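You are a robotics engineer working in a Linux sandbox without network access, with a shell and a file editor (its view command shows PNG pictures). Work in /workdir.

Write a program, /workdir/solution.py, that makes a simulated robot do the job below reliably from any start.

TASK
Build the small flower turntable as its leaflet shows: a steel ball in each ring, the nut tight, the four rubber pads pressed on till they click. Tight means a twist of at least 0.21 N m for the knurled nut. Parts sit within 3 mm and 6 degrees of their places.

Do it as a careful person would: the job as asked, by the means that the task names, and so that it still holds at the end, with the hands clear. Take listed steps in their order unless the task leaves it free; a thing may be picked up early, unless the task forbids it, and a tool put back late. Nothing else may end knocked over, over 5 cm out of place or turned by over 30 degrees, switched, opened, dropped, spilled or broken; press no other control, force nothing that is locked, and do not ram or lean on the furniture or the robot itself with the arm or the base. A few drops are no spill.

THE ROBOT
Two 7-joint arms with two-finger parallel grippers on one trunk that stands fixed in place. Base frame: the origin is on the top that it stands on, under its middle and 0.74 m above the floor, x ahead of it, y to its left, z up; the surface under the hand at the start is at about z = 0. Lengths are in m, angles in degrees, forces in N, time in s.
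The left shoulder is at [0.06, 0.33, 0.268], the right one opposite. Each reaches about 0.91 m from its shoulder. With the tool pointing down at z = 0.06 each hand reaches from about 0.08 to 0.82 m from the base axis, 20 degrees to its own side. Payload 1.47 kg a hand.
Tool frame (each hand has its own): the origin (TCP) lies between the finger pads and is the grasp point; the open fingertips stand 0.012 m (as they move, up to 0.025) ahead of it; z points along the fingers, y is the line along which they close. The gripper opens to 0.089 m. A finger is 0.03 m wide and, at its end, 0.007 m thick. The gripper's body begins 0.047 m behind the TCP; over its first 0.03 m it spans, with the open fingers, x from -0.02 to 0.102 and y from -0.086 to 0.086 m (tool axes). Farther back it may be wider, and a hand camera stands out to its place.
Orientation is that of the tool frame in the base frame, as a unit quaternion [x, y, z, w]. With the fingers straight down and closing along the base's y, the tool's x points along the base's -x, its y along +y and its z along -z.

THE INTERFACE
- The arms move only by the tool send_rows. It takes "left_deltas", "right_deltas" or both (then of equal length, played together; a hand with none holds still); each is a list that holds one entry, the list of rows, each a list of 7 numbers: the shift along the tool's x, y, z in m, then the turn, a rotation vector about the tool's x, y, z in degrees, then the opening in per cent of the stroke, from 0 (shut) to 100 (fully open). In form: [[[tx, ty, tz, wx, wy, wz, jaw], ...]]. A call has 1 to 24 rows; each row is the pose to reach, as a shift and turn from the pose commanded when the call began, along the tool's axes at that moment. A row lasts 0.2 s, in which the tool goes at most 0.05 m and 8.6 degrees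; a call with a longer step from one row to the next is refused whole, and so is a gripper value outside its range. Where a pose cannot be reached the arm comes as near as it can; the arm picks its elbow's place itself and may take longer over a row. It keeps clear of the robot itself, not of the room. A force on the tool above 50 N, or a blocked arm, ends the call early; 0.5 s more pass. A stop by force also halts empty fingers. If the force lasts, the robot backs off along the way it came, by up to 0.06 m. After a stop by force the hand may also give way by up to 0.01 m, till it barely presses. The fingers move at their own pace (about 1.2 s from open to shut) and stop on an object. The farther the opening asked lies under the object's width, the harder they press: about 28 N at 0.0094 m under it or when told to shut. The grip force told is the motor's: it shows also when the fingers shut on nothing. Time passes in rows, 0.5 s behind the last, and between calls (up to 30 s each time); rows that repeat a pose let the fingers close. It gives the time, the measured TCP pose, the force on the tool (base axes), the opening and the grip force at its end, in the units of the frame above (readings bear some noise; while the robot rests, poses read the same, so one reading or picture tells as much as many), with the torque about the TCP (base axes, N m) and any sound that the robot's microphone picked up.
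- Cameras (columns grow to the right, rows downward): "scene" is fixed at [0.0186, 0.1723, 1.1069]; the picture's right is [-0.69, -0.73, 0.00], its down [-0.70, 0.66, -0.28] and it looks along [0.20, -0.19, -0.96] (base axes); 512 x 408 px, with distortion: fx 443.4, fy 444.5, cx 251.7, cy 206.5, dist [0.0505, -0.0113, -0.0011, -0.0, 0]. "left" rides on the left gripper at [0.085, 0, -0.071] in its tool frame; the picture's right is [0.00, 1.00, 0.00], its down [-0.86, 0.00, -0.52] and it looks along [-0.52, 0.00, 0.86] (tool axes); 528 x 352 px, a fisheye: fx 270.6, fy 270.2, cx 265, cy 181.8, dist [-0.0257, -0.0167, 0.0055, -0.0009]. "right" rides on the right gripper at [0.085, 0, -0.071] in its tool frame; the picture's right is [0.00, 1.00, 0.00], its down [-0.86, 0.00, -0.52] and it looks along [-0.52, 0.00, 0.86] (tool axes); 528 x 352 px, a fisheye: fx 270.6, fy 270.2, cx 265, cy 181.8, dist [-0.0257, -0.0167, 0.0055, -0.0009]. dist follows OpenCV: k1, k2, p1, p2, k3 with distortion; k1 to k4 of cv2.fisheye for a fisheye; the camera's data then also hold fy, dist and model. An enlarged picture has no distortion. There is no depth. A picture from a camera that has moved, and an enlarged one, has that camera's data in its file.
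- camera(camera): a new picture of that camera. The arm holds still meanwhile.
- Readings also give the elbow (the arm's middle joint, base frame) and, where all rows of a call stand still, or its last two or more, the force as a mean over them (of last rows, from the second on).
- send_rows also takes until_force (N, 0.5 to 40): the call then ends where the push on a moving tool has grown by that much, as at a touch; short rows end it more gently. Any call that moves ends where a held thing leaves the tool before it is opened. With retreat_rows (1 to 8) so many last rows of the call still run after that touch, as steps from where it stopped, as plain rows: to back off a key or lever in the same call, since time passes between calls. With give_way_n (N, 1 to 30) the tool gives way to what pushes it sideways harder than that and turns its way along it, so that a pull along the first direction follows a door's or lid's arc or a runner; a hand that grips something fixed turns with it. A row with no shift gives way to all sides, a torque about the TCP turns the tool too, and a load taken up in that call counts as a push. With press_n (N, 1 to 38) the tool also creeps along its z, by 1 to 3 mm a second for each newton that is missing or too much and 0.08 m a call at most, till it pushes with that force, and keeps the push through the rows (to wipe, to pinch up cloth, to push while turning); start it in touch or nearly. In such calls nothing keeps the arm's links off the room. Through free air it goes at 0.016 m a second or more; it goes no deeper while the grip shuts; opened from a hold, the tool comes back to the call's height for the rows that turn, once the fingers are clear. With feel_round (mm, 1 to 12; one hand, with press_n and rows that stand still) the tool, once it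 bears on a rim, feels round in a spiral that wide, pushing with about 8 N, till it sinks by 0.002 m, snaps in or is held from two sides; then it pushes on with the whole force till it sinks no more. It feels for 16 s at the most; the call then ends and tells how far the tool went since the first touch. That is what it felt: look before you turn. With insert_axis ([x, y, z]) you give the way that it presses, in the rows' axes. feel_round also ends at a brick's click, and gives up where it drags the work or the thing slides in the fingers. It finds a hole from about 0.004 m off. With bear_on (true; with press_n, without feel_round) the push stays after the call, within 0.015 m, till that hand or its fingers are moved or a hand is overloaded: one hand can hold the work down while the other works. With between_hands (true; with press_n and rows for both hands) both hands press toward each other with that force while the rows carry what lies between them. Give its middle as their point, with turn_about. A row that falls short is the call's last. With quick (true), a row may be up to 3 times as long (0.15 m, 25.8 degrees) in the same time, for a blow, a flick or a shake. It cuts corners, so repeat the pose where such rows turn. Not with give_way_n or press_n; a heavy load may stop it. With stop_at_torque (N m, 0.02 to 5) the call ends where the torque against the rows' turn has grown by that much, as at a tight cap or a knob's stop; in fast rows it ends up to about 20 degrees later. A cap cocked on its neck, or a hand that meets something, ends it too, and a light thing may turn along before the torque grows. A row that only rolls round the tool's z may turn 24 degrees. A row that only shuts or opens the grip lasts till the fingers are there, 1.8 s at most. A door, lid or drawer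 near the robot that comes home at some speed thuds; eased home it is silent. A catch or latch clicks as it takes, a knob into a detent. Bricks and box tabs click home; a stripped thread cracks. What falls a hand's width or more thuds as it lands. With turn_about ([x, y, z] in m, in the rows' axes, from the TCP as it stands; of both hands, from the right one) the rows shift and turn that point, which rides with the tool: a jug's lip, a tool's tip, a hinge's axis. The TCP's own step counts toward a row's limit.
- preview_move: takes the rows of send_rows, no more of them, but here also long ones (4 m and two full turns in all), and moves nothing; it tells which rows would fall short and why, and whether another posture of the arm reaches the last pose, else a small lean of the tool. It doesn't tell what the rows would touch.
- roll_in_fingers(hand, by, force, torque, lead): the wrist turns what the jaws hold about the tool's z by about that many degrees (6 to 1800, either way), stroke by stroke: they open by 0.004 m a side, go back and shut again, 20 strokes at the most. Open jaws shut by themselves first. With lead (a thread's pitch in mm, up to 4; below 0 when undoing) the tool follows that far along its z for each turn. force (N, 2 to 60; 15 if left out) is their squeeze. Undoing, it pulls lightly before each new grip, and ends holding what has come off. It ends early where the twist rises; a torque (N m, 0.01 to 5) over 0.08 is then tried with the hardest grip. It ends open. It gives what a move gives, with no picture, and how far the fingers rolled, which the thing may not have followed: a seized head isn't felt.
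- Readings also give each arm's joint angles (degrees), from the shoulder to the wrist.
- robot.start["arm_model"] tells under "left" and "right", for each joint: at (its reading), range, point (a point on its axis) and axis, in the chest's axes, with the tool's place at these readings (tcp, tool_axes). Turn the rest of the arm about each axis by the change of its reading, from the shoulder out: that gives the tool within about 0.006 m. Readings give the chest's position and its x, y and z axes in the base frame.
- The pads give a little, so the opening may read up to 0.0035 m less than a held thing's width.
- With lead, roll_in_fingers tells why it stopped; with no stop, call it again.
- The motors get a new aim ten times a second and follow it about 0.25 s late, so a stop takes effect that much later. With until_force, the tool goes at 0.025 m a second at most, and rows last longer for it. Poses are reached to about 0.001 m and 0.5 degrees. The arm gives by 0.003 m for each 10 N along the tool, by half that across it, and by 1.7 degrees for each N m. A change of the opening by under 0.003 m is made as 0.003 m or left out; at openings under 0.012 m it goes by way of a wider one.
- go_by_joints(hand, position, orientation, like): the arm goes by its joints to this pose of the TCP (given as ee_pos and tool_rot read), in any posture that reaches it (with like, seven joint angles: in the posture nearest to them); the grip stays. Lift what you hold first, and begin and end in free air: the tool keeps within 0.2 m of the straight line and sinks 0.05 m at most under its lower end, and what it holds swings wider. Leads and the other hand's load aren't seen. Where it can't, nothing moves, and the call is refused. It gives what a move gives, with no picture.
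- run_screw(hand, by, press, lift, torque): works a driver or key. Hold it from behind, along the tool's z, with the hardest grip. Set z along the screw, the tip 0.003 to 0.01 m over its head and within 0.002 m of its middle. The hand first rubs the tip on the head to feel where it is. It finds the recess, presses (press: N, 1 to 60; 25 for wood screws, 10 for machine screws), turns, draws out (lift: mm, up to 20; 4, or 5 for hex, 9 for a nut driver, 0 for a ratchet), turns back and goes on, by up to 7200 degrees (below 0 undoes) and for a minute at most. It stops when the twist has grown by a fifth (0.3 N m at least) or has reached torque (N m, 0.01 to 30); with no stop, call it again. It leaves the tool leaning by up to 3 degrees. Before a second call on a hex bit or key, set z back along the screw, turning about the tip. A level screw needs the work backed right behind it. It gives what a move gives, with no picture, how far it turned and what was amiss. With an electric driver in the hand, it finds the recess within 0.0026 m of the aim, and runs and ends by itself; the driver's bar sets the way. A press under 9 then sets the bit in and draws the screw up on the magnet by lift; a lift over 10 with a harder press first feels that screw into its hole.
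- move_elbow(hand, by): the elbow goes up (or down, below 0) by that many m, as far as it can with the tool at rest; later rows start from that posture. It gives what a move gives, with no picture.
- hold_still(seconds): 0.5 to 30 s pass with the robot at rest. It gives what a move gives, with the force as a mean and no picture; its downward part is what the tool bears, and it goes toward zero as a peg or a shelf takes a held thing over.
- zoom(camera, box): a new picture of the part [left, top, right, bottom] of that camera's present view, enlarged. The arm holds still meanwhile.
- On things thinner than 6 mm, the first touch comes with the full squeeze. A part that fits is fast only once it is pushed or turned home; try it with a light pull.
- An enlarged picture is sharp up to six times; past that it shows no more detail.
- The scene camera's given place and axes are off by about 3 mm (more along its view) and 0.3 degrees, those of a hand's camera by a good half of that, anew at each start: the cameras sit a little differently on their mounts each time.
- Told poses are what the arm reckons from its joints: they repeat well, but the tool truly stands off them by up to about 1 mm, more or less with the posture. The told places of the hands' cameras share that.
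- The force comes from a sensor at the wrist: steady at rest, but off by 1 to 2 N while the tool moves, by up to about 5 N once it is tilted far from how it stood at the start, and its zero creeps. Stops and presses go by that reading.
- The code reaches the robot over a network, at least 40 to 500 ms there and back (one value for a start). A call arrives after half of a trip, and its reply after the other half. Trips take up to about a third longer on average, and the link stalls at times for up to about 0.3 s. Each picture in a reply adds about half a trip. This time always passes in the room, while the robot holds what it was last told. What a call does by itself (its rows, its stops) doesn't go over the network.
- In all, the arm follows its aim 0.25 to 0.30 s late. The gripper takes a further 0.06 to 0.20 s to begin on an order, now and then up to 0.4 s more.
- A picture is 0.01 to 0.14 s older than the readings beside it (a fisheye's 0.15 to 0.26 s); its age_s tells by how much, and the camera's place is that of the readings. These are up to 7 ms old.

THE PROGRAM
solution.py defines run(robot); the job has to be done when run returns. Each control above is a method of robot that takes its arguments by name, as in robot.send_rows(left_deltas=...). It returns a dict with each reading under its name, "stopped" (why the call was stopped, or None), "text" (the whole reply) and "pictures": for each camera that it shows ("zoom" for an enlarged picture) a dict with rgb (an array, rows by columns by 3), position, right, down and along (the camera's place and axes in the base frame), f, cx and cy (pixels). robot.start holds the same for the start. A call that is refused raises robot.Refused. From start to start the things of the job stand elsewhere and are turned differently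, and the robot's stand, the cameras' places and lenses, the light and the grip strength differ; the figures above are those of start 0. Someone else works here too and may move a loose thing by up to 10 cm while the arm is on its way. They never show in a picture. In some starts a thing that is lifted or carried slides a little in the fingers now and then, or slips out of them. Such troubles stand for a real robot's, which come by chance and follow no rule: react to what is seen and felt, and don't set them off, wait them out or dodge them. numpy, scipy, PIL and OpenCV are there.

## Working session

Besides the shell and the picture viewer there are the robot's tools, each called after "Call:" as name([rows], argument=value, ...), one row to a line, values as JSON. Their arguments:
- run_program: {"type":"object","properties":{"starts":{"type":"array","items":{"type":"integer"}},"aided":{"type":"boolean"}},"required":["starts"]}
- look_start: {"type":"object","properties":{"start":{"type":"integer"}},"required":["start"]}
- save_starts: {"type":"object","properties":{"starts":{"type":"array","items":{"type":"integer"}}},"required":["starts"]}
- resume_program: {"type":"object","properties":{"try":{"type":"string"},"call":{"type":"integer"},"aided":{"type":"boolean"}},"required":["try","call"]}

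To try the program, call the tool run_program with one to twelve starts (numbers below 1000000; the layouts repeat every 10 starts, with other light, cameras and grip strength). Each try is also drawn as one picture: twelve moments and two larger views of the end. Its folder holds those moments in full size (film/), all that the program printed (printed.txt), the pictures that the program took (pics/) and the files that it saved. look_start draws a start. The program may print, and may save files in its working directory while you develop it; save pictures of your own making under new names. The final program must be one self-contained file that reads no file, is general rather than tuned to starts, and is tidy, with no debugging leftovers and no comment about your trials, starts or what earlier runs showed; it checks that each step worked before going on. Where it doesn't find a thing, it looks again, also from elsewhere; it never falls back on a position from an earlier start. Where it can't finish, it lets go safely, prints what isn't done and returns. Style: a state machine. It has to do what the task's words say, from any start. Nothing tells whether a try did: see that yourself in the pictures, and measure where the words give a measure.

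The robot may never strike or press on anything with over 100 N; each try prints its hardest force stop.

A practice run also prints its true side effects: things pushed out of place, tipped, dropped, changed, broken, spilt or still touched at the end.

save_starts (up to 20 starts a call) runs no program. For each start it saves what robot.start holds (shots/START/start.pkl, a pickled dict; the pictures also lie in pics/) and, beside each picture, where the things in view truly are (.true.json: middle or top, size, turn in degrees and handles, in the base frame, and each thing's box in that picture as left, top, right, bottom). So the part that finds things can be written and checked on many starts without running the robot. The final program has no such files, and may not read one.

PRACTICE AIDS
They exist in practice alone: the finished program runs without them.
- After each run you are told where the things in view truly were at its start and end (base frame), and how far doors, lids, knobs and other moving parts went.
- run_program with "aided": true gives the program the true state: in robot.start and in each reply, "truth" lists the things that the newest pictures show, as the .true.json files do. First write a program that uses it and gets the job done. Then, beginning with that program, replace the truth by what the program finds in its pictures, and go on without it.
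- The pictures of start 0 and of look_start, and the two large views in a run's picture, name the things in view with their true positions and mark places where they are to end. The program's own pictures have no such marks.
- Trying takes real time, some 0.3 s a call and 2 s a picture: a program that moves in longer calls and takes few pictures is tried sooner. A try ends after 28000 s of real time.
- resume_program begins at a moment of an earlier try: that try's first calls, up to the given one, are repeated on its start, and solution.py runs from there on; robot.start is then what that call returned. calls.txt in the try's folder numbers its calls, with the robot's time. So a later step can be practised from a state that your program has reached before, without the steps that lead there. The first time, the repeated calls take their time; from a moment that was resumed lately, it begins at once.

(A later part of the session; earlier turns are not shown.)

```bash
cd /workdir; cat src/50_arm.py; cat src/40_terrain.py
```

```text
# ---------------------------------------------------------------- one arm

SQUEEZE = 0.0105        # how far under a part's width the fingers are told to go


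class Joints:
    """The arm's own model, to keep clear of joint limits and to keep the elbow off a wall at its side."""
    SWIVEL = -25.0      # the first joint's angle less the third's: with this the elbow leans inwards

    def __init__(self, start, side):
        model = start["arm_model"][side]
        self.rest, self.axes = vec(*model["at"]), unit(vec(*model["axis"]))
        self.points = vec(*model["point"]) + start["chest position"]
        self.tool = Pose(vec(*model["tcp"]) + start["chest position"],
                         Rotation.from_matrix(vec(*model["tool_axes"]).T).as_matrix())
        self.limits = vec(*model["range"]) + np.outer((8, 8, 8, 0, 8, 8, 6), (1, -1))
        self.sense = 1 if side == "right" else -1
        self.elbow_room = 0.45

    def azimuth(self, point):
        return bearing(point - self.points[0])

    def spin(self, pose):
        """The wrist's roll at this pose, from -180 to 180."""
        return wrap(self.azimuth(pose.p) - pose.yaw - 180)

    def chain(self, angles):
        """The tool's pose, a point on each joint's axis, and those axes."""
        moved, points, axes = Pose(ORIGIN), [], []
        for point, axis, angle in zip(self.points, self.axes, angles - self.rest):
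            points.append(moved @ point)
            axes.append(moved.R @ axis)
            R = turn(*axis * angle)
            moved = moved @ Pose(point - R @ point, R)
        return moved @ self.tool, vec(*points), vec(*axes)

    def outreach(self, angles):
        """How far from the robot's middle the elbow's housing stands out to the arm's own side."""
        _, points, axes = self.chain(angles)
        upper_arm, elbow = -self.sense * points[2:4, 1]
        return max(upper_arm + 0.05, elbow + 0.095 * abs(axes[3, 1]) + 0.045 * norm(axes[3, ::2]))

    def solve(self, pose, seed=None, swivel=SWIVEL):
        """The joint angles next to seed, or else with that swivel; None if out of reach."""
        half = self.sense * self.azimuth(pose.p) / 2
        q = vec(half + swivel / 2, 0, half - swivel / 2, 125, 0, 55, self.sense * self.spin(pose)) if seed is None else seed
        for _ in range(40):
            tool, points, axes = self.chain(q)
            error = np.r_[pose.p - tool.p, 0.3 * cv2.Rodrigues(pose.R @ tool.R.T)[0].ravel()]
            if norm(error) < 3e-4:
                within = (q > self.limits[:, 0]).all() and (q < self.limits[:, 1]).all()
                return q if within and abs(q[5]) > 8 and q[3] > 25 else None
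            jacobian = np.c_[np.cross(axes, tool.p - points), 0.3 * axes].T
            if seed is None:
                jacobian[:, [0, 2]] = jacobian[:, [0, 2]].mean(1, keepdims=True)
            step = jacobian.T @ np.linalg.solve(jacobian @ jacobian.T + 1e-4 * np.eye(6), error)
            q = q + np.degrees(step * min(1, 0.3 / abs(step).max()))
        return None

    def allows(self, angles, slack=0.0):
        return angles is not None and self.outreach(angles) < self.elbow_room + slack

    def reaches(self, pose):
        """Whether the arm can work at the pose, with the elbow in and not folded to its limit."""
        angles = self.solve(pose)
        return self.allows(angles) and angles[3] < self.limits[3, 1] - 3.5

    def stray(self, start, end):
        """How far the hand strays from where it is on the straight way between two postures."""
        marks = [self.chain(angles)[0] @ vec(ORIGIN, CAMERA.p) for angles in np.linspace(start, end, 9)]
        return norm(marks - marks[0]).max()


def blend(a, b, share):
    return Pose(a.p + (b.p - a.p) * share, turn(*turn_vector(b.R @ a.R.T) * share) @ a.R)


def between(a, b, stride, degrees=7.5):
    """Poses in even steps from a (left out) to b."""
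    count = int(max(norm(b.p - a.p) / stride, norm(turn_vector(b.R @ a.R.T)) / degrees)) + 1
    return [blend(a, b, (i + 1) / count) for i in range(count)]


class Arm:
    def __init__(self, robot, side):
        self.robot, self.side = robot, side
        self.joints = Joints(robot.start, side)
        self.other_shoulder = self.joints.points[0] * (1, -1, 1)
        self.lens = Picture(robot.start["pictures"][side])
        self.mount = Pose(ORIGIN)       # how the camera truly sits, relative to its told place
        self.table = None               # the table's chroma as this camera shows it
        self.opening = STROKE
        self.load = None                # the held part: a Thing, its pose in the tool frame
        self.load_width = 0.0
        self.heard = ""
        self.read(robot.start)

    def read(self, reply, meant=None):
        """Takes in a reply. As the joints stick and slip, the aim is kept as a mean over several moves."""
        self.pose = Pose(vec(*reply[f"{self.side}_ee_pos"]), Rotation.from_quat(reply[f"{self.side}_tool_rot"]).as_matrix())
        self.gap = reply[f"{self.side}_finger_gap"]
        self.angles = vec(*reply[f"{self.side}_joint angles"])
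        self.stopped = reply["stopped"] or ""
        self.heard += str(reply.get("heard") or "")
        if meant is None or self.stopped or norm(meant.p - self.pose.p) > 0.002:
            self.aim, self.doubt = self.pose, 1.0
        else:
            self.doubt += 0.05 + (norm(meant.p - self.aim.p) / 0.1) ** 2
            self.doubt /= self.doubt + 1
            self.aim = blend(meant, self.pose, self.doubt)
        if self.load and ("left the tool" in self.stopped or self.gap < self.load_width - 0.006):
            name, self.load = self.load.shape.name, None
            raise Trouble(f"the {name} slipped out of the fingers")

    def call(self, control, **arguments):
        try:
            return getattr(self.robot, control)(**arguments)
        except self.robot.Refused as refusal:
            raise Trouble(f"{control} was refused: {refusal}") from refusal

    def send(self, poses, **options):
        jaw = float(np.clip(100 * self.opening / STROKE, 0, 100))
        steps = [self.aim.inv() @ pose for pose in poses]
        rows = [[*step.p.tolist(), *turn_vector(step.R).tolist(), jaw] for step in steps]
        self.read(self.call("send_rows", **{f"{self.side}_deltas": [rows]}, **options), poses[-1])

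    def follow(self, path):
        for first in range(0, len(path), 24):
            rows = path[first:first + 24]
            self.send(rows)
            if self.stopped or norm(self.pose.p - rows[-1].p) > 0.008:
                raise Trouble(f"the {self.side} arm didn't get through: {self.stopped or 'out of reach'}")

    def move(self, pose, stride=0.02):
        self.follow(between(self.aim, pose, stride))

    def settle(self, pose):
        """Goes to a pose near by and takes out what is left of the error."""
        for _ in range(3):
            if norm(self.aim.p - pose.p) < 0.00025 and norm(turn_vector(pose.R @ self.aim.R.T)) < 0.3:
                return
            self.move(pose, 0.015)

    def advance(self, shift, force=3.0):
        """Moves gently by the shift; tells whether the hand met something."""
        self.send(between(self.aim, self.aim.shifted(shift), max(0.002, norm(shift) / 20)), until_force=force)
        return bool(self.stopped)

    def lower(self, z, force=3.0):
        return self.advance(UP * (z - self.aim.p[2]), force)

    def rise(self, by):
        self.send(between(self.aim, self.aim.shifted(UP * by), 0.012))

    def set_fingers(self, opening):
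        self.opening = opening
        self.send([self.aim])

    def close_on(self, shape, width):
        self.set_fingers(width - SQUEEZE)
        if not -0.004 < self.gap - width < 0.0015:
            raise Trouble(f"the fingers didn't close on the {shape.name}")

    def jump(self, pose, swivel=Joints.SWIVEL):
        """Goes by joints; for free air only."""
        angles = self.joints.solve(pose, swivel=swivel)
        if angles is None:
            raise Trouble(f"the {self.side} arm has no posture for a pose")
        self.read(self.call("go_by_joints", hand=self.side, position=pose.p.tolist(),
                            orientation=Rotation.from_matrix(pose.R).as_quat().tolist(), like=angles.tolist()))
        if self.stopped:
            raise Trouble(f"the {self.side} arm didn't get through: {self.stopped}")

    @property
    def swivel(self):
        return self.angles[0] - self.angles[2]

    def tuck(self, z):
        """Draws the hand in from the side without turning it, rises to z and swings the elbow in."""
        def outreach(pose):
            ends = self.joints.solve(pose, swivel=self.swivel), self.joints.solve(pose)
            if any(end is None for end in ends):
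                return np.inf
            return max(self.joints.elbow_room, *map(self.joints.outreach, np.linspace(*ends, 8)))

        x, y, height = self.pose.p
        if abs(y) > 0.45:
            for ahead, aside in ((x, min(abs(y), 0.5)), (max(x, 0.28), 0.4)):
                self.move(Pose(vec(ahead, aside * np.sign(y), max(height, 0.3)), self.pose.R), 0.03)
        raised = self.pose.at_height(max(z, self.pose.p[2]))
        pose = min((raised.shifted(vec(0, self.joints.sense * y, 0)) for y in np.arange(0, 0.2, 0.02)), key=outreach)
        if self.joints.allows(self.angles, -0.02) or outreach(pose) == np.inf:
            return self.move(raised, 0.04)
        self.jump(pose, self.swivel)
        self.jump(pose)

    def swing_elbow_in(self):
        """Takes the usual posture again; where the hand would stray in that, it is first lifted clear."""
        angles = self.joints.solve(self.pose)
        stray = 0.0 if angles is None else self.joints.stray(self.angles, angles)
        if stray > 0.01:
            self.move(self.aim.at_height(max(self.aim.p[2], 0.16 + min(stray, 0.08))), 0.03)
        self.jump(self.pose)

    def travel(self, goal, terrain):
        """Goes to a pose in free air, over whatever lies between; what is held takes the lowest way."""
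        if not self.load and abs(self.swivel - Joints.SWIVEL) > 20:
            with suppress(Trouble):
                self.swing_elbow_in()
        bulk = np.concatenate(hand_points(round(max(self.gap, self.opening), 3)))
        if self.load:
            rim = np.concatenate(self.load.shape.pieces)
            bulk = np.concatenate([bulk] + [self.load.pose @ (rim * (share, share, 1)) for share in (1, 0.75, 0.5, 0.25)])
        slack = max(0.012, self.joints.outreach(self.angles) + 0.002 - self.joints.elbow_room)
        leeway = min(0.003, *(terrain.room.leeway(end @ bulk, self.other_shoulder) - 0.004 for end in (self.pose, goal)))
        ways = []
        for bow, lean_pace in itertools.product((0, 0.04, -0.04, 0.08, -0.08), (1, 4, 0.25)):
            track = self.ground_track(goal, bow, lean_pace)
            peak = max(pose.p[2] for pose in self.lifted(track, bulk, terrain, 0)) if self.load else 0
            ways.append((peak + 0.1 * abs(bow) + 0.002 * (lean_pace != 1), track))
        for extra, (_, track) in itertools.product((0, 0.06, 0.14), sorted(ways, key=lambda way: way[0])):
            path = self.lifted(track, bulk, terrain, extra)
            angles = self.angles
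            if all(self.joints.allows(angles := self.joints.solve(pose, angles), slack)
                   and terrain.room.leeway(pose @ bulk, self.other_shoulder) > leeway for pose in path[1::2] + path[-1:]):
                return self.follow(self.paced(path))
        raise Trouble(f"the {self.side} arm finds no way")

    def ground_track(self, goal, bow, lean_pace):
        """Poses up to the goal, on a line that bows out to one side, the wrist rolling within its range."""
        ends = (self.pose, goal)
        aside = bow * unit(np.cross(UP, goal.p - self.pose.p))
        spins = [self.joints.spin(end) for end in ends]
        if abs(self.angles[6]) > 120 and spins[0] * self.joints.sense * self.angles[6] < 0:
            spins[0] -= 360 * np.sign(spins[0])
        leans = [turn_vector(turn(z=-end.yaw) @ end.R @ FINGERS_DOWN) for end in ends]
        count = int(max((norm(goal.p - self.pose.p) + 2 * abs(bow)) / 0.01, abs(spins[1] - spins[0]) / 4, norm(leans[1] - leans[0]) / 2)) + 2
        track = []
        for s in np.linspace(0, 1, count):
            def mix(a, b, share=s):
                return a + (b - a) * share
            p = mix(self.pose.p, goal.p) + aside * np.sin(np.pi * s ** 1.5)
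            share = s ** lean_pace if lean_pace >= 1 else 1 - (1 - s) ** (1 / lean_pace)
            yaw = self.joints.azimuth(p) - 180 - mix(*spins)
            track.append(Pose(p, turn(z=yaw) @ turn(*mix(*leans, share)) @ FINGERS_DOWN))
        return track

    def lifted(self, track, bulk, terrain, extra):
        """The track raised over the terrain, with an upright stretch at each end."""
        headroom, least = (0.012, 0.03) if self.load else (0.025, 0.085)
        needed = vec(*[pose.p[2] - min(terrain.clearance(pose @ bulk, 0.01) - headroom, (pose @ bulk)[:, 2].min() - least)
                       for pose in track]) + extra
        along = np.cumsum([0] + [norm((b.p - a.p)[:2]) + 0.002 for a, b in zip(track, track[1:])])
        needed[[0, -1]] = np.maximum(needed[[0, -1]], (track[0].p[2], track[-1].p[2]))
        heights = (needed - 0.8 * (abs(along[:, None] - along) - 0.015).clip(0)).max(1)
        heights = np.minimum(np.maximum.accumulate(heights), np.maximum.accumulate(heights[::-1])[::-1])
        raised = [pose.at_height(z) for pose, z in zip(track, heights)]
        return [track[0]] + between(track[0], raised[0], 0.01) + raised + between(raised[-1], track[-1], 0.01)

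    def paced(self, path):
        """Thins a dense path out to rows that are short near its ends and longer between them."""
        stride = 0.028 if self.load else 0.045
        rows = [path[0]]
        for pose, following in zip(path[1:], path[2:]):
            limit = min(stride, 0.012 + 0.4 * min(norm(pose.p - path[0].p), norm(pose.p - path[-1].p)))
            if norm(following.p - rows[-1].p) > limit or norm(turn_vector(following.R @ rows[-1].R.T)) > 7.4:
                rows += between(rows[-1], pose, stride)
        return rows[1:] + between(rows[-1], path[-1], stride)

    def picture(self, data):
        hides = [(self.pose, low - 0.001, high + 0.001) for low, high in finger_boxes(self.gap)]
        hides.append((self.pose, vec(-0.04, -0.08, -0.16), vec(0.022, 0.08, -0.047)))
        return Picture(data, self.mount, hides, self.table)

    def overview(self):
        return self.picture(self.call("camera", camera=self.side)["pictures"][self.side])

    def look(self, point, radius):
        """An enlarged picture of what lies within radius of the point."""
        pixels = self.lens.project(point + ring_points(radius, count=16), self.pose @ CAMERA)
        low, high = pixels.min(0).clip(0, self.lens.size), pixels.max(0).clip(0, self.lens.size)
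        half = int(np.clip((high - low).max() / 2, 44, 150))
        u, v = ((low + high) / 2).clip(half, self.lens.size - half).astype(int).tolist()
        return self.picture(self.call("zoom", camera=self.side, box=[u - half, v - half, u + half, v + half])["pictures"]["zoom"])


# ---------------------------------------------------------------- the hand's bulk and what is in its way

CAMERA = Pose(vec(0.085, 0, -0.071), turn(y=-31.2) @ turn(z=90))
STROKE = 0.089
POSTS = [(0.0, 0.0, 0.065), (0.06, 0.33, 0.077), (0.06, -0.33, 0.077)]      # the robot's own: x, y, radius
SILL = 0.05         # how far something may stand out from a wall


def fingertip(gap):
    """How far the fingertips stand ahead of the TCP at this opening."""
    return np.sqrt(0.055 ** 2 - (0.0355 - (STROKE - gap) / 2) ** 2) - 0.0305


def finger_boxes(gap):
    """Boxes (low corner, high corner) round the fingers in the tool frame, the two ends first."""
    tip = fingertip(gap)
    steps = [(0.0075, tip - 0.012, tip), (0.014, tip - 0.03, tip - 0.012), (0.042, -0.047, tip - 0.03)]
    boxes = []
    for thickness, back, front in steps:
        boxes.append((vec(-0.015, gap / 2, back), vec(0.015, gap / 2 + thickness, front)))
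        boxes.append((vec(-0.015, -gap / 2 - thickness, back), vec(0.015, -gap / 2, front)))
    return boxes


def box_surface(low, high, pitch):
    grid = np.stack(np.meshgrid(*(np.linspace(a, b, int((b - a) / pitch) + 2) for a, b in zip(low, high))), -1)
    return grid[(np.isclose(grid, low) | np.isclose(grid, high)).any(-1)]


@lru_cache(maxsize=None)
def hand_points(gap):
    """Points on the fingers and points on the rest of the hand and wrist, in the tool frame."""
    body = [((-0.02, -0.07, -0.077), (0.02, 0.07, -0.047), 0.008),
            ((0.02, -0.03, -0.1), (0.102, 0.03, -0.047), 0.008),
            ((-0.04, -0.06, -0.16), (0.04, 0.06, -0.077), 0.02),
            ((-0.05, -0.05, -0.33), (0.05, 0.05, -0.16), 0.03)]
    return (np.concatenate([box_surface(*box, 0.006) for box in finger_boxes(gap)]),
            np.concatenate([box_surface(*box) for box in body]))


def finger_ends(gap):
    return np.concatenate([box_surface(*box, 0.004) for box in finger_boxes(gap)[:2]])


def lowest_finger(pose, gap):
    return (pose @ np.concatenate([corners(*box) for box in finger_boxes(gap)[:2]]))[:, 2].min()


@dataclass
class Room:
    heights: np.ndarray = 0.0
    walls: tuple = (-0.8, 0.8)      # the y of the right and of the left one

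    def leeway(self, points, *shoulders):
        """How far the points keep from the robot's posts, from these shoulders on them and from the side walls."""
        gaps = [norm(points[:, :2] - (x, y)) - radius for x, y, radius in POSTS]
        gaps += [norm((points - shoulder)[:, :2]) - 0.12 * ramp(points[:, 2], -0.1, 0.22) for shoulder in shoulders]
        return np.concatenate(gaps + [points[:, 1] - self.walls[0] - SILL, self.walls[1] - SILL - points[:, 1]]).min()


class Terrain:
    """The heights of whatever stands on the table, on a grid."""
    CELL = 0.002
    XS, YS = np.arange(-0.2, 0.9, CELL), np.arange(-0.8, 0.8, CELL)

    def __init__(self, things, room=Room()):
        self.room = room
        heights = np.zeros((len(self.XS), len(self.YS)), np.float32)
        pieces = [thing.pose @ piece for thing in things for piece in thing.shape.pieces]
        pieces += [ring_points(0.065, 0.02, 32) + (x, y, 0) for x, y, _ in POSTS]
        for piece in sorted(pieces, key=lambda points: points[:, 2].max()):
            hull = cv2.convexHull(np.stack(self.cells(piece)[::-1], -1).astype(np.int32))
            cv2.fillConvexPoly(heights, hull, float(piece[:, 2].max()))
        self.widened = {0: np.maximum(heights, np.float32(room.heights))}

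    def cells(self, points):
        return tuple(np.round((points[..., k] - axis[0]) / self.CELL).astype(int).clip(0, len(axis) - 1)
                     for k, axis in enumerate((self.XS, self.YS)))

    def heights(self, margin=0):
        """The grid with everything widened by margin."""
        if margin not in self.widened:
            size = 2 * round(margin / self.CELL) + 1
            self.widened[margin] = cv2.dilate(self.widened[0], cv2.getStructuringElement(cv2.MORPH_ELLIPSE, (size, size)))
        return self.widened[margin]

    def under(self, points, margin=0):
        return self.heights(margin)[self.cells(points)]

    def clearance(self, points, margin=0):
        return (points[:, 2] - self.under(points, margin)).min()

    def crowding(self, pose, gap, shoulder, give=0.0):
        """A price for the lack of room round the hand; the fingertips may reach give into what is under them."""
        fingers, body = (pose @ points for points in hand_points(round(gap, 3)))
        leeway = self.room.leeway(np.r_[fingers, body] + UP * 0.05, shoulder)
        for margin, price in ((0, np.inf), (0.002, 40), (0.004, 12), (0.008, 4), (0.014, 2), (0.024, 1)):
            if leeway < max(2 * margin, 0.004) or self.clearance(fingers, margin) < -give or self.clearance(body, margin) < margin / 2:
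                return price
        return 0


def table_chroma(pictures):
    views = [picture.top_view(np.arange(0.12, 0.5, 0.005), np.arange(-0.42, 0.42, 0.005), 0.0) for picture in pictures]
    return np.median(np.concatenate([chroma(rgb[seen]) for rgb, seen in views]), 0)


def map_room(pictures, things):
    """Where the table ends, a wall is taken to stand; ahead it leans back as steeply as the leaflet does."""
    table = Terrain(things).heights(0.02) > 0
    for picture in pictures:
        rgb, seen = picture.top_view(Terrain.XS, Terrain.YS, 0.0)
        table |= seen & (colour_map("table", cv2.blur(rgb, (3, 3)), picture.table) > 0.5)
    table = cv2.morphologyEx(table.astype(np.uint8), cv2.MORPH_OPEN, np.ones((5, 5), np.uint8))
    table = cv2.morphologyEx(table, cv2.MORPH_CLOSE, np.ones((25, 25), np.uint8))
    beyond = np.logical_or.accumulate((table == 0) & (Terrain.XS[:, None] > 0.2))
    heights = (1.6 * Terrain.CELL * np.cumsum(beyond, 0)).clip(0, 0.3)
    beside = beyond[np.searchsorted(Terrain.XS, 0.3)] & (abs(Terrain.YS) > 0.42)
    heights[:, beside] = 0.04
    edges = Terrain.YS[beside]
    return Room(heights, (edges[edges < 0].max(initial=-0.8), edges[edges > 0].min(initial=0.8)))
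```

```bash
cd /workdir; cat src/10_geometry.py src/20_shapes.py src/30_vision.py
```

```text
"""Builds the small flower turntable as its leaflet shows.

Order of work: bush, cage, eight balls, disc, washer, nut, four pads. Parts are found with the
hand cameras by fitting their outlines to enlarged pictures; heights are felt with the fingertips.
Lengths are in m, angles in degrees, forces in N.
"""
import heapq
import itertools
from contextlib import suppress
from dataclasses import dataclass, field, replace
from enum import Enum, auto
from functools import cached_property, lru_cache

import cv2
import numpy as np
from scipy.ndimage import gaussian_filter1d
from scipy.optimize import least_squares
from scipy.spatial.transform import Rotation

ORIGIN = np.zeros(3)
UP = np.array([0.0, 0.0, 1.0])
FINGERS_DOWN = np.diag([-1.0, 1.0, -1.0])


class Trouble(Exception):
    """One attempt at a step has gone wrong; the step may be tried again."""


# ---------------------------------------------------------------- geometry

def vec(*values):
    return np.array(values, float)


def norm(v):
    return np.linalg.norm(v, axis=-1)


def unit(v):
    return v / np.maximum(norm(v), 1e-12)[..., None]


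def turn(x=0.0, y=0.0, z=0.0):
    """The matrix of a rotation vector in degrees."""
    return cv2.Rodrigues(np.radians(vec(x, y, z)))[0]


def turn_vector(R):
    return Rotation.from_matrix(R).as_rotvec(degrees=True)


def bearing(v):
    return np.degrees(np.arctan2(v[1], v[0]))


def polar(radius, angle, z=0.0):
    return vec(radius * np.cos(np.radians(angle)), radius * np.sin(np.radians(angle)), z)


def wrap(angle, period=360.0):
    return (angle + period / 2) % period - period / 2


def swing(a, b):
    """The shortest rotation that takes the unit vector a to b."""
    axis = np.cross(a, b)
    if norm(axis) < 1e-9:
        return np.eye(3) if a @ b > 0 else turn(x=180)
    return turn(*unit(axis) * np.degrees(np.arctan2(norm(axis), a @ b)))


def tool_axes(yaw, lean=0.0):
    """Fingers down, camera towards the robot at yaw 0; a positive lean lowers the camera."""
    return turn(z=yaw) @ turn(y=-lean) @ FINGERS_DOWN


@dataclass
class Pose:
    p: np.ndarray
    R: np.ndarray = field(default_factory=lambda: np.eye(3))

    def __matmul__(self, other):
        if isinstance(other, Pose):
            return Pose(self @ other.p, self.R @ other.R)
        return np.asarray(other) @ self.R.T + self.p

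    def inv(self):
        return Pose(-self.p @ self.R, self.R.T)

    def shifted(self, shift):
        return Pose(self.p + shift, self.R)

    def at_height(self, z):
        return Pose(vec(*self.p[:2], z), self.R)

    @property
    def yaw(self):
        """The turn about the upright that is left when the tilt is taken out."""
        axis = self.R[:, 2]
        return bearing((swing(axis, UP if axis[2] > 0 else -UP) @ self.R)[:, 1]) - 90

    @property
    def tilt(self):
        return np.degrees(np.arccos(np.clip(self.R[2, 2], -1, 1)))


# ---------------------------------------------------------------- the parts' shapes

def ring_points(radius, z=0.0, count=None):
    count = count or int(np.clip(radius * 5000, 28, 120))
    angles = np.linspace(0, 2 * np.pi, count, endpoint=False)
    return np.c_[radius * np.cos(angles), radius * np.sin(angles), np.full(count, z)]


def circle(radius, z, at=(0, 0, 0), facing=UP):
    """A line on a flat face: its points, its directions there and the way the face looks."""
    points = ring_points(radius, z)
    return points + at, unit(np.cross(UP, points)), facing


def line(a, b, facing=UP):
    a, b = vec(*a), vec(*b)
    count = int(np.clip(norm(b - a) / 0.002, 4, 30))
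    points = np.linspace(a, b, 2 * count + 1)[1::2]
    return points, np.tile(unit(b - a), (count, 1)), facing


def rectangle(x0, x1, y0, y1, z, corner=0.0):
    return ([line((x0 + corner, y, z), (x1 - corner, y, z)) for y in (y0, y1)]
            + [line((x, y0 + corner, z), (x, y1 - corner, z)) for x in (x0, x1)])


def corners(low, high):
    return vec(*itertools.product(*zip(low, high)))


def turned_edges(profile, eye):
    """Outline and creases of a convex turned solid; profile lists (radius, z) from the foot up."""
    closed = vec((0, profile[0][1]), *profile, (0, profile[-1][1]))
    normals = unit(np.diff(closed, axis=0)[:, ::-1] * (1, -1))
    for i, (radius, z) in enumerate(profile):
        points = ring_points(radius, z)
        outwards = unit(points * (1, 1, 0))
        below, above = (((n[0] * outwards + n[1] * UP) * (eye - points)).sum(1) > 0 for n in normals[i:i + 2])
        shown = (below | above) if normals[i] @ normals[i + 1] < 0.8 else (below != above)
        yield points[shown], np.cross(UP, outwards)[shown]
    for (r0, z0), (r1, z1), n in zip(profile, profile[1:], normals[1:]):
        cosine = (n[0] * r0 - n[1] * (eye[2] - z0)) / max(n[0] * norm(eye[:2]), 1e-9)
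        if abs(cosine) < 1 and z1 - z0 > 0.003:
            for side in (-1, 1):
                angle = bearing(eye) + side * np.degrees(np.arccos(cosine))
                yield line(polar(r0, angle, z0), polar(r1, angle, z1))[:2]


def drum(radius, foot, top, chamfer=0.0):
    if not chamfer:
        return [(radius, foot), (radius, top)]
    return [(radius, foot), (radius, top - chamfer), (radius - chamfer, top)]


@dataclass(eq=False)
class Shape:
    """A thing as it stands: the origin is in the middle of its foot and z points up."""
    name: str
    colour: str
    radius: float
    height: float
    solids: list = field(default_factory=list)      # (profile, place of its axis)
    lines: list = field(default_factory=list)
    face: np.ndarray = None                         # points at which the colour shows
    period: float = 0.0                             # the turn after which it looks the same; 0 if round
    slabs: list = field(default_factory=list)       # corner points of further convex pieces

    def edges(self, eye):
        """Points on the edges that show from eye, and the edges' directions there."""
        found = [(points + at, along) for profile, at in self.solids
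                 for points, along in turned_edges(profile, eye - at)]
        found += [(points, along) for points, along, facing in self.lines if (eye - points[0]) @ facing > 0]
        return tuple(np.concatenate(column) for column in zip(*found))

    @property
    def small(self):
        return self.radius < 0.02

    @cached_property
    def pieces(self):
        """The corner points of each convex piece."""
        return self.slabs + [np.concatenate([ring_points(r, z, 32) for r, z in profile]) + at
                             for profile, at in self.solids]

    def points(self, pose):
        return pose @ np.concatenate(self.pieces)

    def middle(self, pose):
        return pose @ (UP * self.height / 2)

    def foot(self, pose):
        return self.points(pose)[:, 2].min()

    def resting(self, place, R):
        """The pose with the axes R in which the middle is over place and the lowest point level with it."""
        turned = Pose(ORIGIN, R)
        return turned.shifted(place - vec(*self.middle(turned)[:2], self.foot(turned)))


class MirrorBall(Shape):
    """Besides its faint outline, a polished ball shows where the mirrored table ends."""

    def edges(self, eye):
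        middle = UP * self.radius
        view = unit(eye - middle)
        outline = ring_points(1.0, count=40) @ swing(UP, view).T
        horizon = unit(view + unit(ring_points(1.0, -0.05, count=40)))
        loops = [middle + self.radius * loop for loop in (outline, horizon)]
        return np.concatenate(loops), unit(np.concatenate([np.roll(p, -1, 0) - np.roll(p, 1, 0) for p in loops]))


def sleeve(name, colour, radius, height, bore, chamfer=0.0):
    profile = drum(radius, chamfer, height, chamfer)
    if chamfer:
        profile.insert(0, (radius - chamfer, 0))
    bores = [circle(r, z, facing=facing) for r in {bore, bore + chamfer} for z, facing in ((height, UP), (0, -UP))]
    return Shape(name, colour, radius, height, [(profile, ORIGIN)], bores, ring_points((radius + bore) / 2, height, 12))


BASE_TOP, DISC_TOP, PEG_TOP, SPINDLE_TOP = 0.020, 0.048, 0.059, 0.069
SPOKE_TOP = 0.006
RINGS = [polar(0.060, 45 * i) for i in range(8)]
PEGS = [polar(0.066, 45 + 90 * i) for i in range(4)]
SLOTS = [vec(0, y, 0.012) for y in (-0.0305, 0.0305)]
POCKETS = [vec(x, y, 0.011) for x in (-0.021, 0.021) for y in (-0.063, -0.021, 0.021, 0.063)]

BASE = Shape("base", "plain", 0.095, BASE_TOP,
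             solids=[(drum(0.095, 0, BASE_TOP, 0.001), ORIGIN), (drum(0.004, BASE_TOP, SPINDLE_TOP, 0.001), ORIGIN)],
             lines=[circle(0.0479, BASE_TOP), circle(0.0721, BASE_TOP)],
             face=ring_points(0.060, BASE_TOP, 16))
CAGE = Shape("cage", "plain", 0.072, 0.009, period=45,
             solids=[(drum(0.017, 0, 0.009), ORIGIN)] + [(drum(0.012, 0, 0.009), at) for at in RINGS],
             slabs=[corners((0, -0.003, 0), (0.05, 0.003, SPOKE_TOP)) @ turn(z=45 * i).T for i in range(8)],
             lines=[circle(0.0095, 0.009)] + [circle(0.00875, 0.009, at) for at in RINGS]
             + [line(*vec((0.018, y, SPOKE_TOP), (0.047, y, SPOKE_TOP)) @ turn(z=45 * i).T)
                for i in range(8) for y in (-0.003, 0.003)],
             face=np.concatenate([ring_points(r, 0.009, 8) for r in (0.013, 0.025, 0.040)]))
DISC_FACE = Shape("disc", "wood", 0.095, 0.012, period=180,
                  solids=[(drum(0.095, 0, 0.012), ORIGIN)],
                  lines=rectangle(-0.018, 0.018, 0.018, 0.043, 0.012, 0.005)
                  + rectangle(-0.018, 0.018, -0.043, -0.018, 0.012, 0.005),
                  face=ring_points(0.086, 0.012, 16))
DISC = replace(DISC_FACE, lines=DISC_FACE.lines + [circle(0.0095, 0.012)],
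               solids=DISC_FACE.solids + [(drum(0.004, 0.012, 0.023, 0.0012), at) for at in PEGS])
TRAY = Shape("ball block", "wood", 0.090, 0.014, period=180,
             slabs=[corners((-0.040, -0.082, 0), (0.040, 0.082, 0.014))],
             lines=rectangle(-0.040, 0.040, -0.082, 0.082, 0.014),
             face=vec(*itertools.product((-0.034, 0, 0.034), (-0.075, -0.042, 0, 0.042, 0.075), (0.014,))))
BALL = MirrorBall("ball", "sparkling", 0.008, 0.016, face=ring_points(0.003, 0.014, 6),
                  solids=[([(0.001, 0), (0.008, 0.005), (0.008, 0.011), (0.001, 0.016)], ORIGIN)])
PAD = Shape("pad", "black", 0.012, 0.025,
            solids=[([(0.012, 0)] + [tuple(vec(0.008, 0.021) + polar(0.004, 22.5 * i)[:2]) for i in range(5)], ORIGIN)],
            lines=[circle(0.004, 0, facing=-UP)],
            face=ring_points(0.006, 0.025, 8))
BUSH = sleeve("bush", "brass", 0.009, 0.029, 0.00435, 0.0005)
WASHER = sleeve("washer", "plain", 0.014, 0.008, 0.0044, 0.0005)
NUT = Shape("nut", "brass", 0.0146, 0.012,
            solids=[([(0.012, 0), (0.0146, 0.002), (0.0146, 0.012)], ORIGIN)],
            lines=[circle(0.0043, 0.012)],
            face=ring_points(0.009, 0.012, 12))


# ---------------------------------------------------------------- pictures

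def ramp(value, zero, one):
    return np.clip((value - zero) / (one - zero), 0, 1)


def chroma(rgb):
    return np.log(rgb[..., ::2] + 4) - np.log(rgb[..., 1:2] + 4)


def colour_map(colour, rgb, table):
    """How well each pixel suits a colour, from 0 to 1; table is the table's chroma in that camera."""
    tint = chroma(rgb)
    warmth = tint[..., 0] - tint[..., 1]
    in_shade = np.clip(tint @ table / max(table @ table, 0.04), 1, 2)[..., None] * table
    like_table = ramp(norm(tint - in_shade) / max(norm(table), 0.2), 0.65, 0.35)
    if colour == "table":
        return like_table
    if colour == "brass":
        return ramp(warmth, 0.3, 0.7)
    if colour == "wood":
        return ramp(warmth, 0.0, 0.2)
    if colour == "sparkling":
        light = cv2.GaussianBlur(np.log(rgb.mean(-1) + 8), (0, 0), 1.0)
        (xx, xy), (_, yy) = (np.gradient(slope) for slope in np.gradient(light))
        spots = (-(xx + yy) / 2 - np.hypot((xx - yy) / 2, xy)).clip(0)
        return ramp(np.sqrt(cv2.GaussianBlur(spots ** 2, (0, 0), 4.0)), 0.005, 0.015)
    if colour == "black":
        light = rgb.mean(-1)
        around = cv2.medianBlur(light.astype(np.uint8), min(2 * (min(light.shape) // 3) + 1, 71))
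        return ramp((light + 4) / (around + 4.0), 0.8, 0.55)
    return ramp(warmth, 0.55, 0.35) * (1 - like_table)


class Picture:
    """A hand camera's picture. Boxes (pose, low corner, high corner) in hides block its view."""

    def __init__(self, data, mount=Pose(ORIGIN), hides=(), table=None):
        self.rgb = data["rgb"].astype(np.float32)
        axes = np.array([data["right"], data["down"], data["along"]]).T
        self.camera = Pose(vec(*data["position"]), Rotation.from_matrix(axes).as_matrix()) @ mount
        self.focus = vec(data["f"], data.get("fy", data["f"]))
        self.centre = vec(data["cx"], data["cy"])
        self.fisheye = data["dist"] if data.get("model") == "fisheye" else None
        self.size = vec(*self.rgb.shape[1::-1])
        self.hides = list(hides)
        self.table = table

    def project(self, points, camera=None):
        local = (camera or self.camera).inv() @ points
        flat = local[..., :2] / np.maximum(local[..., 2:], 1e-3)
        if self.fisheye is not None:
            off_axis = np.arctan(norm(flat))
            flat = unit(flat) * (off_axis * np.polyval([*self.fisheye[::-1], 1], off_axis ** 2))[..., None]
        return self.centre + self.focus * flat

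    def pixels_per_metre(self, point):
        return self.focus[0] / norm(point - self.camera.p)

    def sees(self, points):
        pixels = self.project(points)
        seen = ((pixels > 3) & (pixels < self.size - 4)).all(-1)
        for pose, low, high in self.hides:
            eye = pose.inv() @ self.camera.p
            rays = pose.inv() @ points - eye + 1e-12
            a, b = (low - eye) / rays, (high - eye) / rays
            enters, leaves = np.minimum(a, b).max(-1), np.maximum(a, b).min(-1)
            seen &= (enters > leaves) | (enters > 1) | (leaves < 0)
        return seen

    def sample(self, pixels, blur=0.0):
        rgb = cv2.GaussianBlur(self.rgb, (0, 0), blur) if blur > 0.5 else self.rgb
        return cv2.remap(rgb, pixels.astype(np.float32), None, cv2.INTER_LINEAR, borderMode=cv2.BORDER_REPLICATE)

    def top_view(self, xs, ys, z):
        """The level z as seen from above (x down the rows, y along them), and where it is seen."""
        points = np.stack(np.meshgrid(xs, ys, z, indexing="ij"), -1)[:, :, 0]
        shrink = (xs[1] - xs[0]) * self.pixels_per_metre(points.mean((0, 1)))
        return self.sample(self.project(points), 0.35 * shrink), self.sees(points)

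    def find_edges(self, shape, pose, window):
        """Pairs the shape's edges with the picture's, looking up to window metres to each side."""
        points, along = shape.edges(pose.inv() @ self.camera.p)
        seen = self.sees(pose @ points)
        points, along = points[seen], along[seen]
        pixels = self.project(pose @ points)
        along = unit(self.project(pose @ (points + 1e-4 * along)) - pixels)
        across = along[:, ::-1] * (1, -1)
        if not len(points):
            return points, pixels, across, np.zeros(0, bool)
        scale = self.pixels_per_metre(pose.p)
        window = max(1.5, window * scale)
        steps = np.arange(-int(2 * window) - 8, int(2 * window) + 9) / 2
        normal = pixels[:, None] + steps[:, None] * across[:, None]
        strips = [self.sample(normal + k * along[:, None]) for k in np.linspace(-1, 1, 5) * np.clip(0.0006 * scale, 1, 4)]
        slope = 2 * norm(gaussian_filter1d(np.mean(strips, 0), 1.6, axis=1, order=1))
        peak = (slope >= np.roll(slope, 1, 1)) & (slope > np.roll(slope, -1, 1)) & (abs(steps) <= window)
        best = np.argmax(peak * np.sqrt(slope) * np.exp(-(steps / window) ** 2), 1).clip(1, len(steps) - 2)
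        before, top, after = (slope[np.arange(len(best)), best + k] for k in (-1, 0, 1))
        offset = steps[best] + np.clip(0.25 * (before - after) / np.minimum(before - 2 * top + after, -1e-6), -0.5, 0.5)
        return points, pixels + offset[:, None] * across, across, peak.any(1) & (top > self.faintest_edge)

    @cached_property
    def faintest_edge(self):
        smooth = cv2.GaussianBlur(self.rgb, (0, 0), 1.0)
        return 1.0 + 3.0 * np.quantile(norm(np.diff(smooth[::4], axis=1)), 0.4)


@dataclass
class Fit:
    pose: Pose
    score: float                # the share of the shape's edges that the pictures bear out
    mount: Pose = None          # the correction of the camera's place, where that was fitted too


LEVEL = vec(0.01, 0.01, 0.0007, 0, 0, 10)       # how far a fit may shift (m) and turn (degrees) a thing
ANY_WAY = vec(0.01, 0.01, 0.005, 10, 10, 10)


def fit(shape, pose, pictures, freedom=LEVEL, window=0.002, mount_freedom=np.zeros(6)):
    """Moves the shape from pose till its edges lie on those of the pictures."""
    sigma = np.r_[freedom, mount_freedom]
    free = sigma > 0
    middle = shape.middle(pose)

    def unpack(x):
        v = np.zeros(12)
        v[free] = x * sigma[free]
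        R = turn(*v[3:6])
        if not shape.period:
            R = swing(pose.R[:, 2], R @ pose.R[:, 2])
        return Pose(middle + v[:3] + R @ (pose.p - middle), R @ pose.R), Pose(v[6:9], turn(*v[9:]))

    def pair_up(x, window):
        placed, mount = unpack(x)
        return [(picture, *picture.find_edges(shape, picture.camera @ mount.inv() @ picture.camera.inv() @ placed, window))
                for picture in pictures]

    def misses(x, pairs):
        placed, mount = unpack(x)
        return np.concatenate([((picture.project(placed @ points, picture.camera @ mount) - pixels) * across).sum(1)[found]
                               for picture, points, pixels, across, found in pairs])

    def cost(x, pairs, tolerance):
        relative = misses(x, pairs) / tolerance
        weight = np.sqrt(60 * len(pictures) / max(len(relative), 60))
        return np.r_[weight * np.sign(relative) * np.sqrt(np.log1p(relative ** 2)), x]

    x = np.zeros(free.sum())
    scale = pictures[0].pixels_per_metre(middle)
    for width in np.geomspace(max(window, 0.0005), 0.0005, 5):
        x = least_squares(cost, x, args=(pair_up(x, width), max(0.4, width * scale / 4)), max_nfev=12).x
    pairs = pair_up(x, 0.0005)
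    shown = sum(len(pair[1]) for pair in pairs)
    placed, mount = unpack(x)
    return Fit(placed, (abs(misses(x, pairs)) < max(0.9, 0.0004 * scale)).sum() / max(shown, 30), mount)


def edge_maps(rgb):
    """For eight directions across an edge: how clearly such an edge runs at or beside each pixel."""
    smooth = cv2.GaussianBlur(np.log(rgb + 12), (0, 0), 0.7)
    dx, dy = np.gradient(smooth, axis=(0, 1))
    slopes = [norm(dx * np.cos(a) + dy * np.sin(a)) for a in np.arange(8) * np.pi / 8]
    floor = 0.02 + 2 * np.median(slopes[0])
    clear = [(slopes[k] - slopes[k - 4]).clip(0) / (slopes[k] + floor) for k in range(8)]
    return [cv2.GaussianBlur(c.astype(np.float32), (0, 0), 0.6) for c in clear]


def match(shape, poses, pictures, reach, cell, count=1):
    """Slides the shape, in each of the poses, by up to reach (in x, in y) over the pictures' top views.

    Returns the best count places as fits, scored by edges and colour.
    """
    centre = shape.middle(poses[0])
    level = centre[2] + abs(poses[0].R[2, 2]) * shape.height / 2
    slide = np.ceil(np.broadcast_to(reach, 2) / cell).astype(int)
    border = int((shape.radius + 1.3 * shape.height) / cell) + 2
    xs, ys = (centre[k] + cell * np.arange(-slide[k] - border, slide[k] + border + 1) for k in (0, 1))
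    close_up = np.max(reach) < 0.04
    sums = np.zeros((len(poses), 2, 2, *(2 * slide + 1)), np.float32)
    for picture in pictures:
        rgb, seen = picture.top_view(xs, ys, level)
        seen = seen.astype(np.float32)
        maps = [m * seen for m in edge_maps(rgb) + [colour_map(shape.colour, rgb, picture.table).astype(np.float32)]]
        eye = picture.camera.p if close_up else centre + 2 * UP

        def cells(points):
            return (eye + (points - eye) * (level - eye[2]) / (points[:, 2:] - eye[2]) - centre)[:, :2] / cell + border

        for pose, total in zip(poses, sums):
            points, along = shape.edges(pose.inv() @ eye)
            points, along = (column[::len(points) // 130 + 1] for column in (points, along))
            along = cells(pose @ (points + 1e-4 * along)) - cells(pose @ points)
            directions = np.round(bearing(along.T) / 22.5 + 4).astype(int) % 8
            for cue, spots, layers in ((0, points, directions), (1, shape.face, itertools.repeat(8))):
                for (i, j), layer in zip(np.round(cells(pose @ spots)).astype(int).clip(0, 2 * border), layers):
                    window = np.s_[i:i + 2 * slide[0] + 1, j:j + 2 * slide[1] + 1]
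                    total[cue, 0] += maps[layer][window] / len(spots)
                    total[cue, 1] += seen[window] / len(spots)
    edge, colour = np.moveaxis(sums[:, :, 0] / np.maximum(sums[:, :, 1], 0.6), 1, 0)
    scores = edge * (1 - (0.3 if close_up else 0.75) * (1 - colour))
    which, score = scores.argmax(0), scores.max(0)
    fits = []
    for _ in range(count):
        i, j = np.unravel_index(score.argmax(), score.shape)
        fits.append(Fit(poses[which[i, j]].shifted(vec(i - slide[0], j - slide[1], 0) * cell), float(score[i, j])))
        cv2.circle(score, (int(j), int(i)), 4 if close_up else int(1.5 * shape.radius / cell), 0, -1)
    return fits
```

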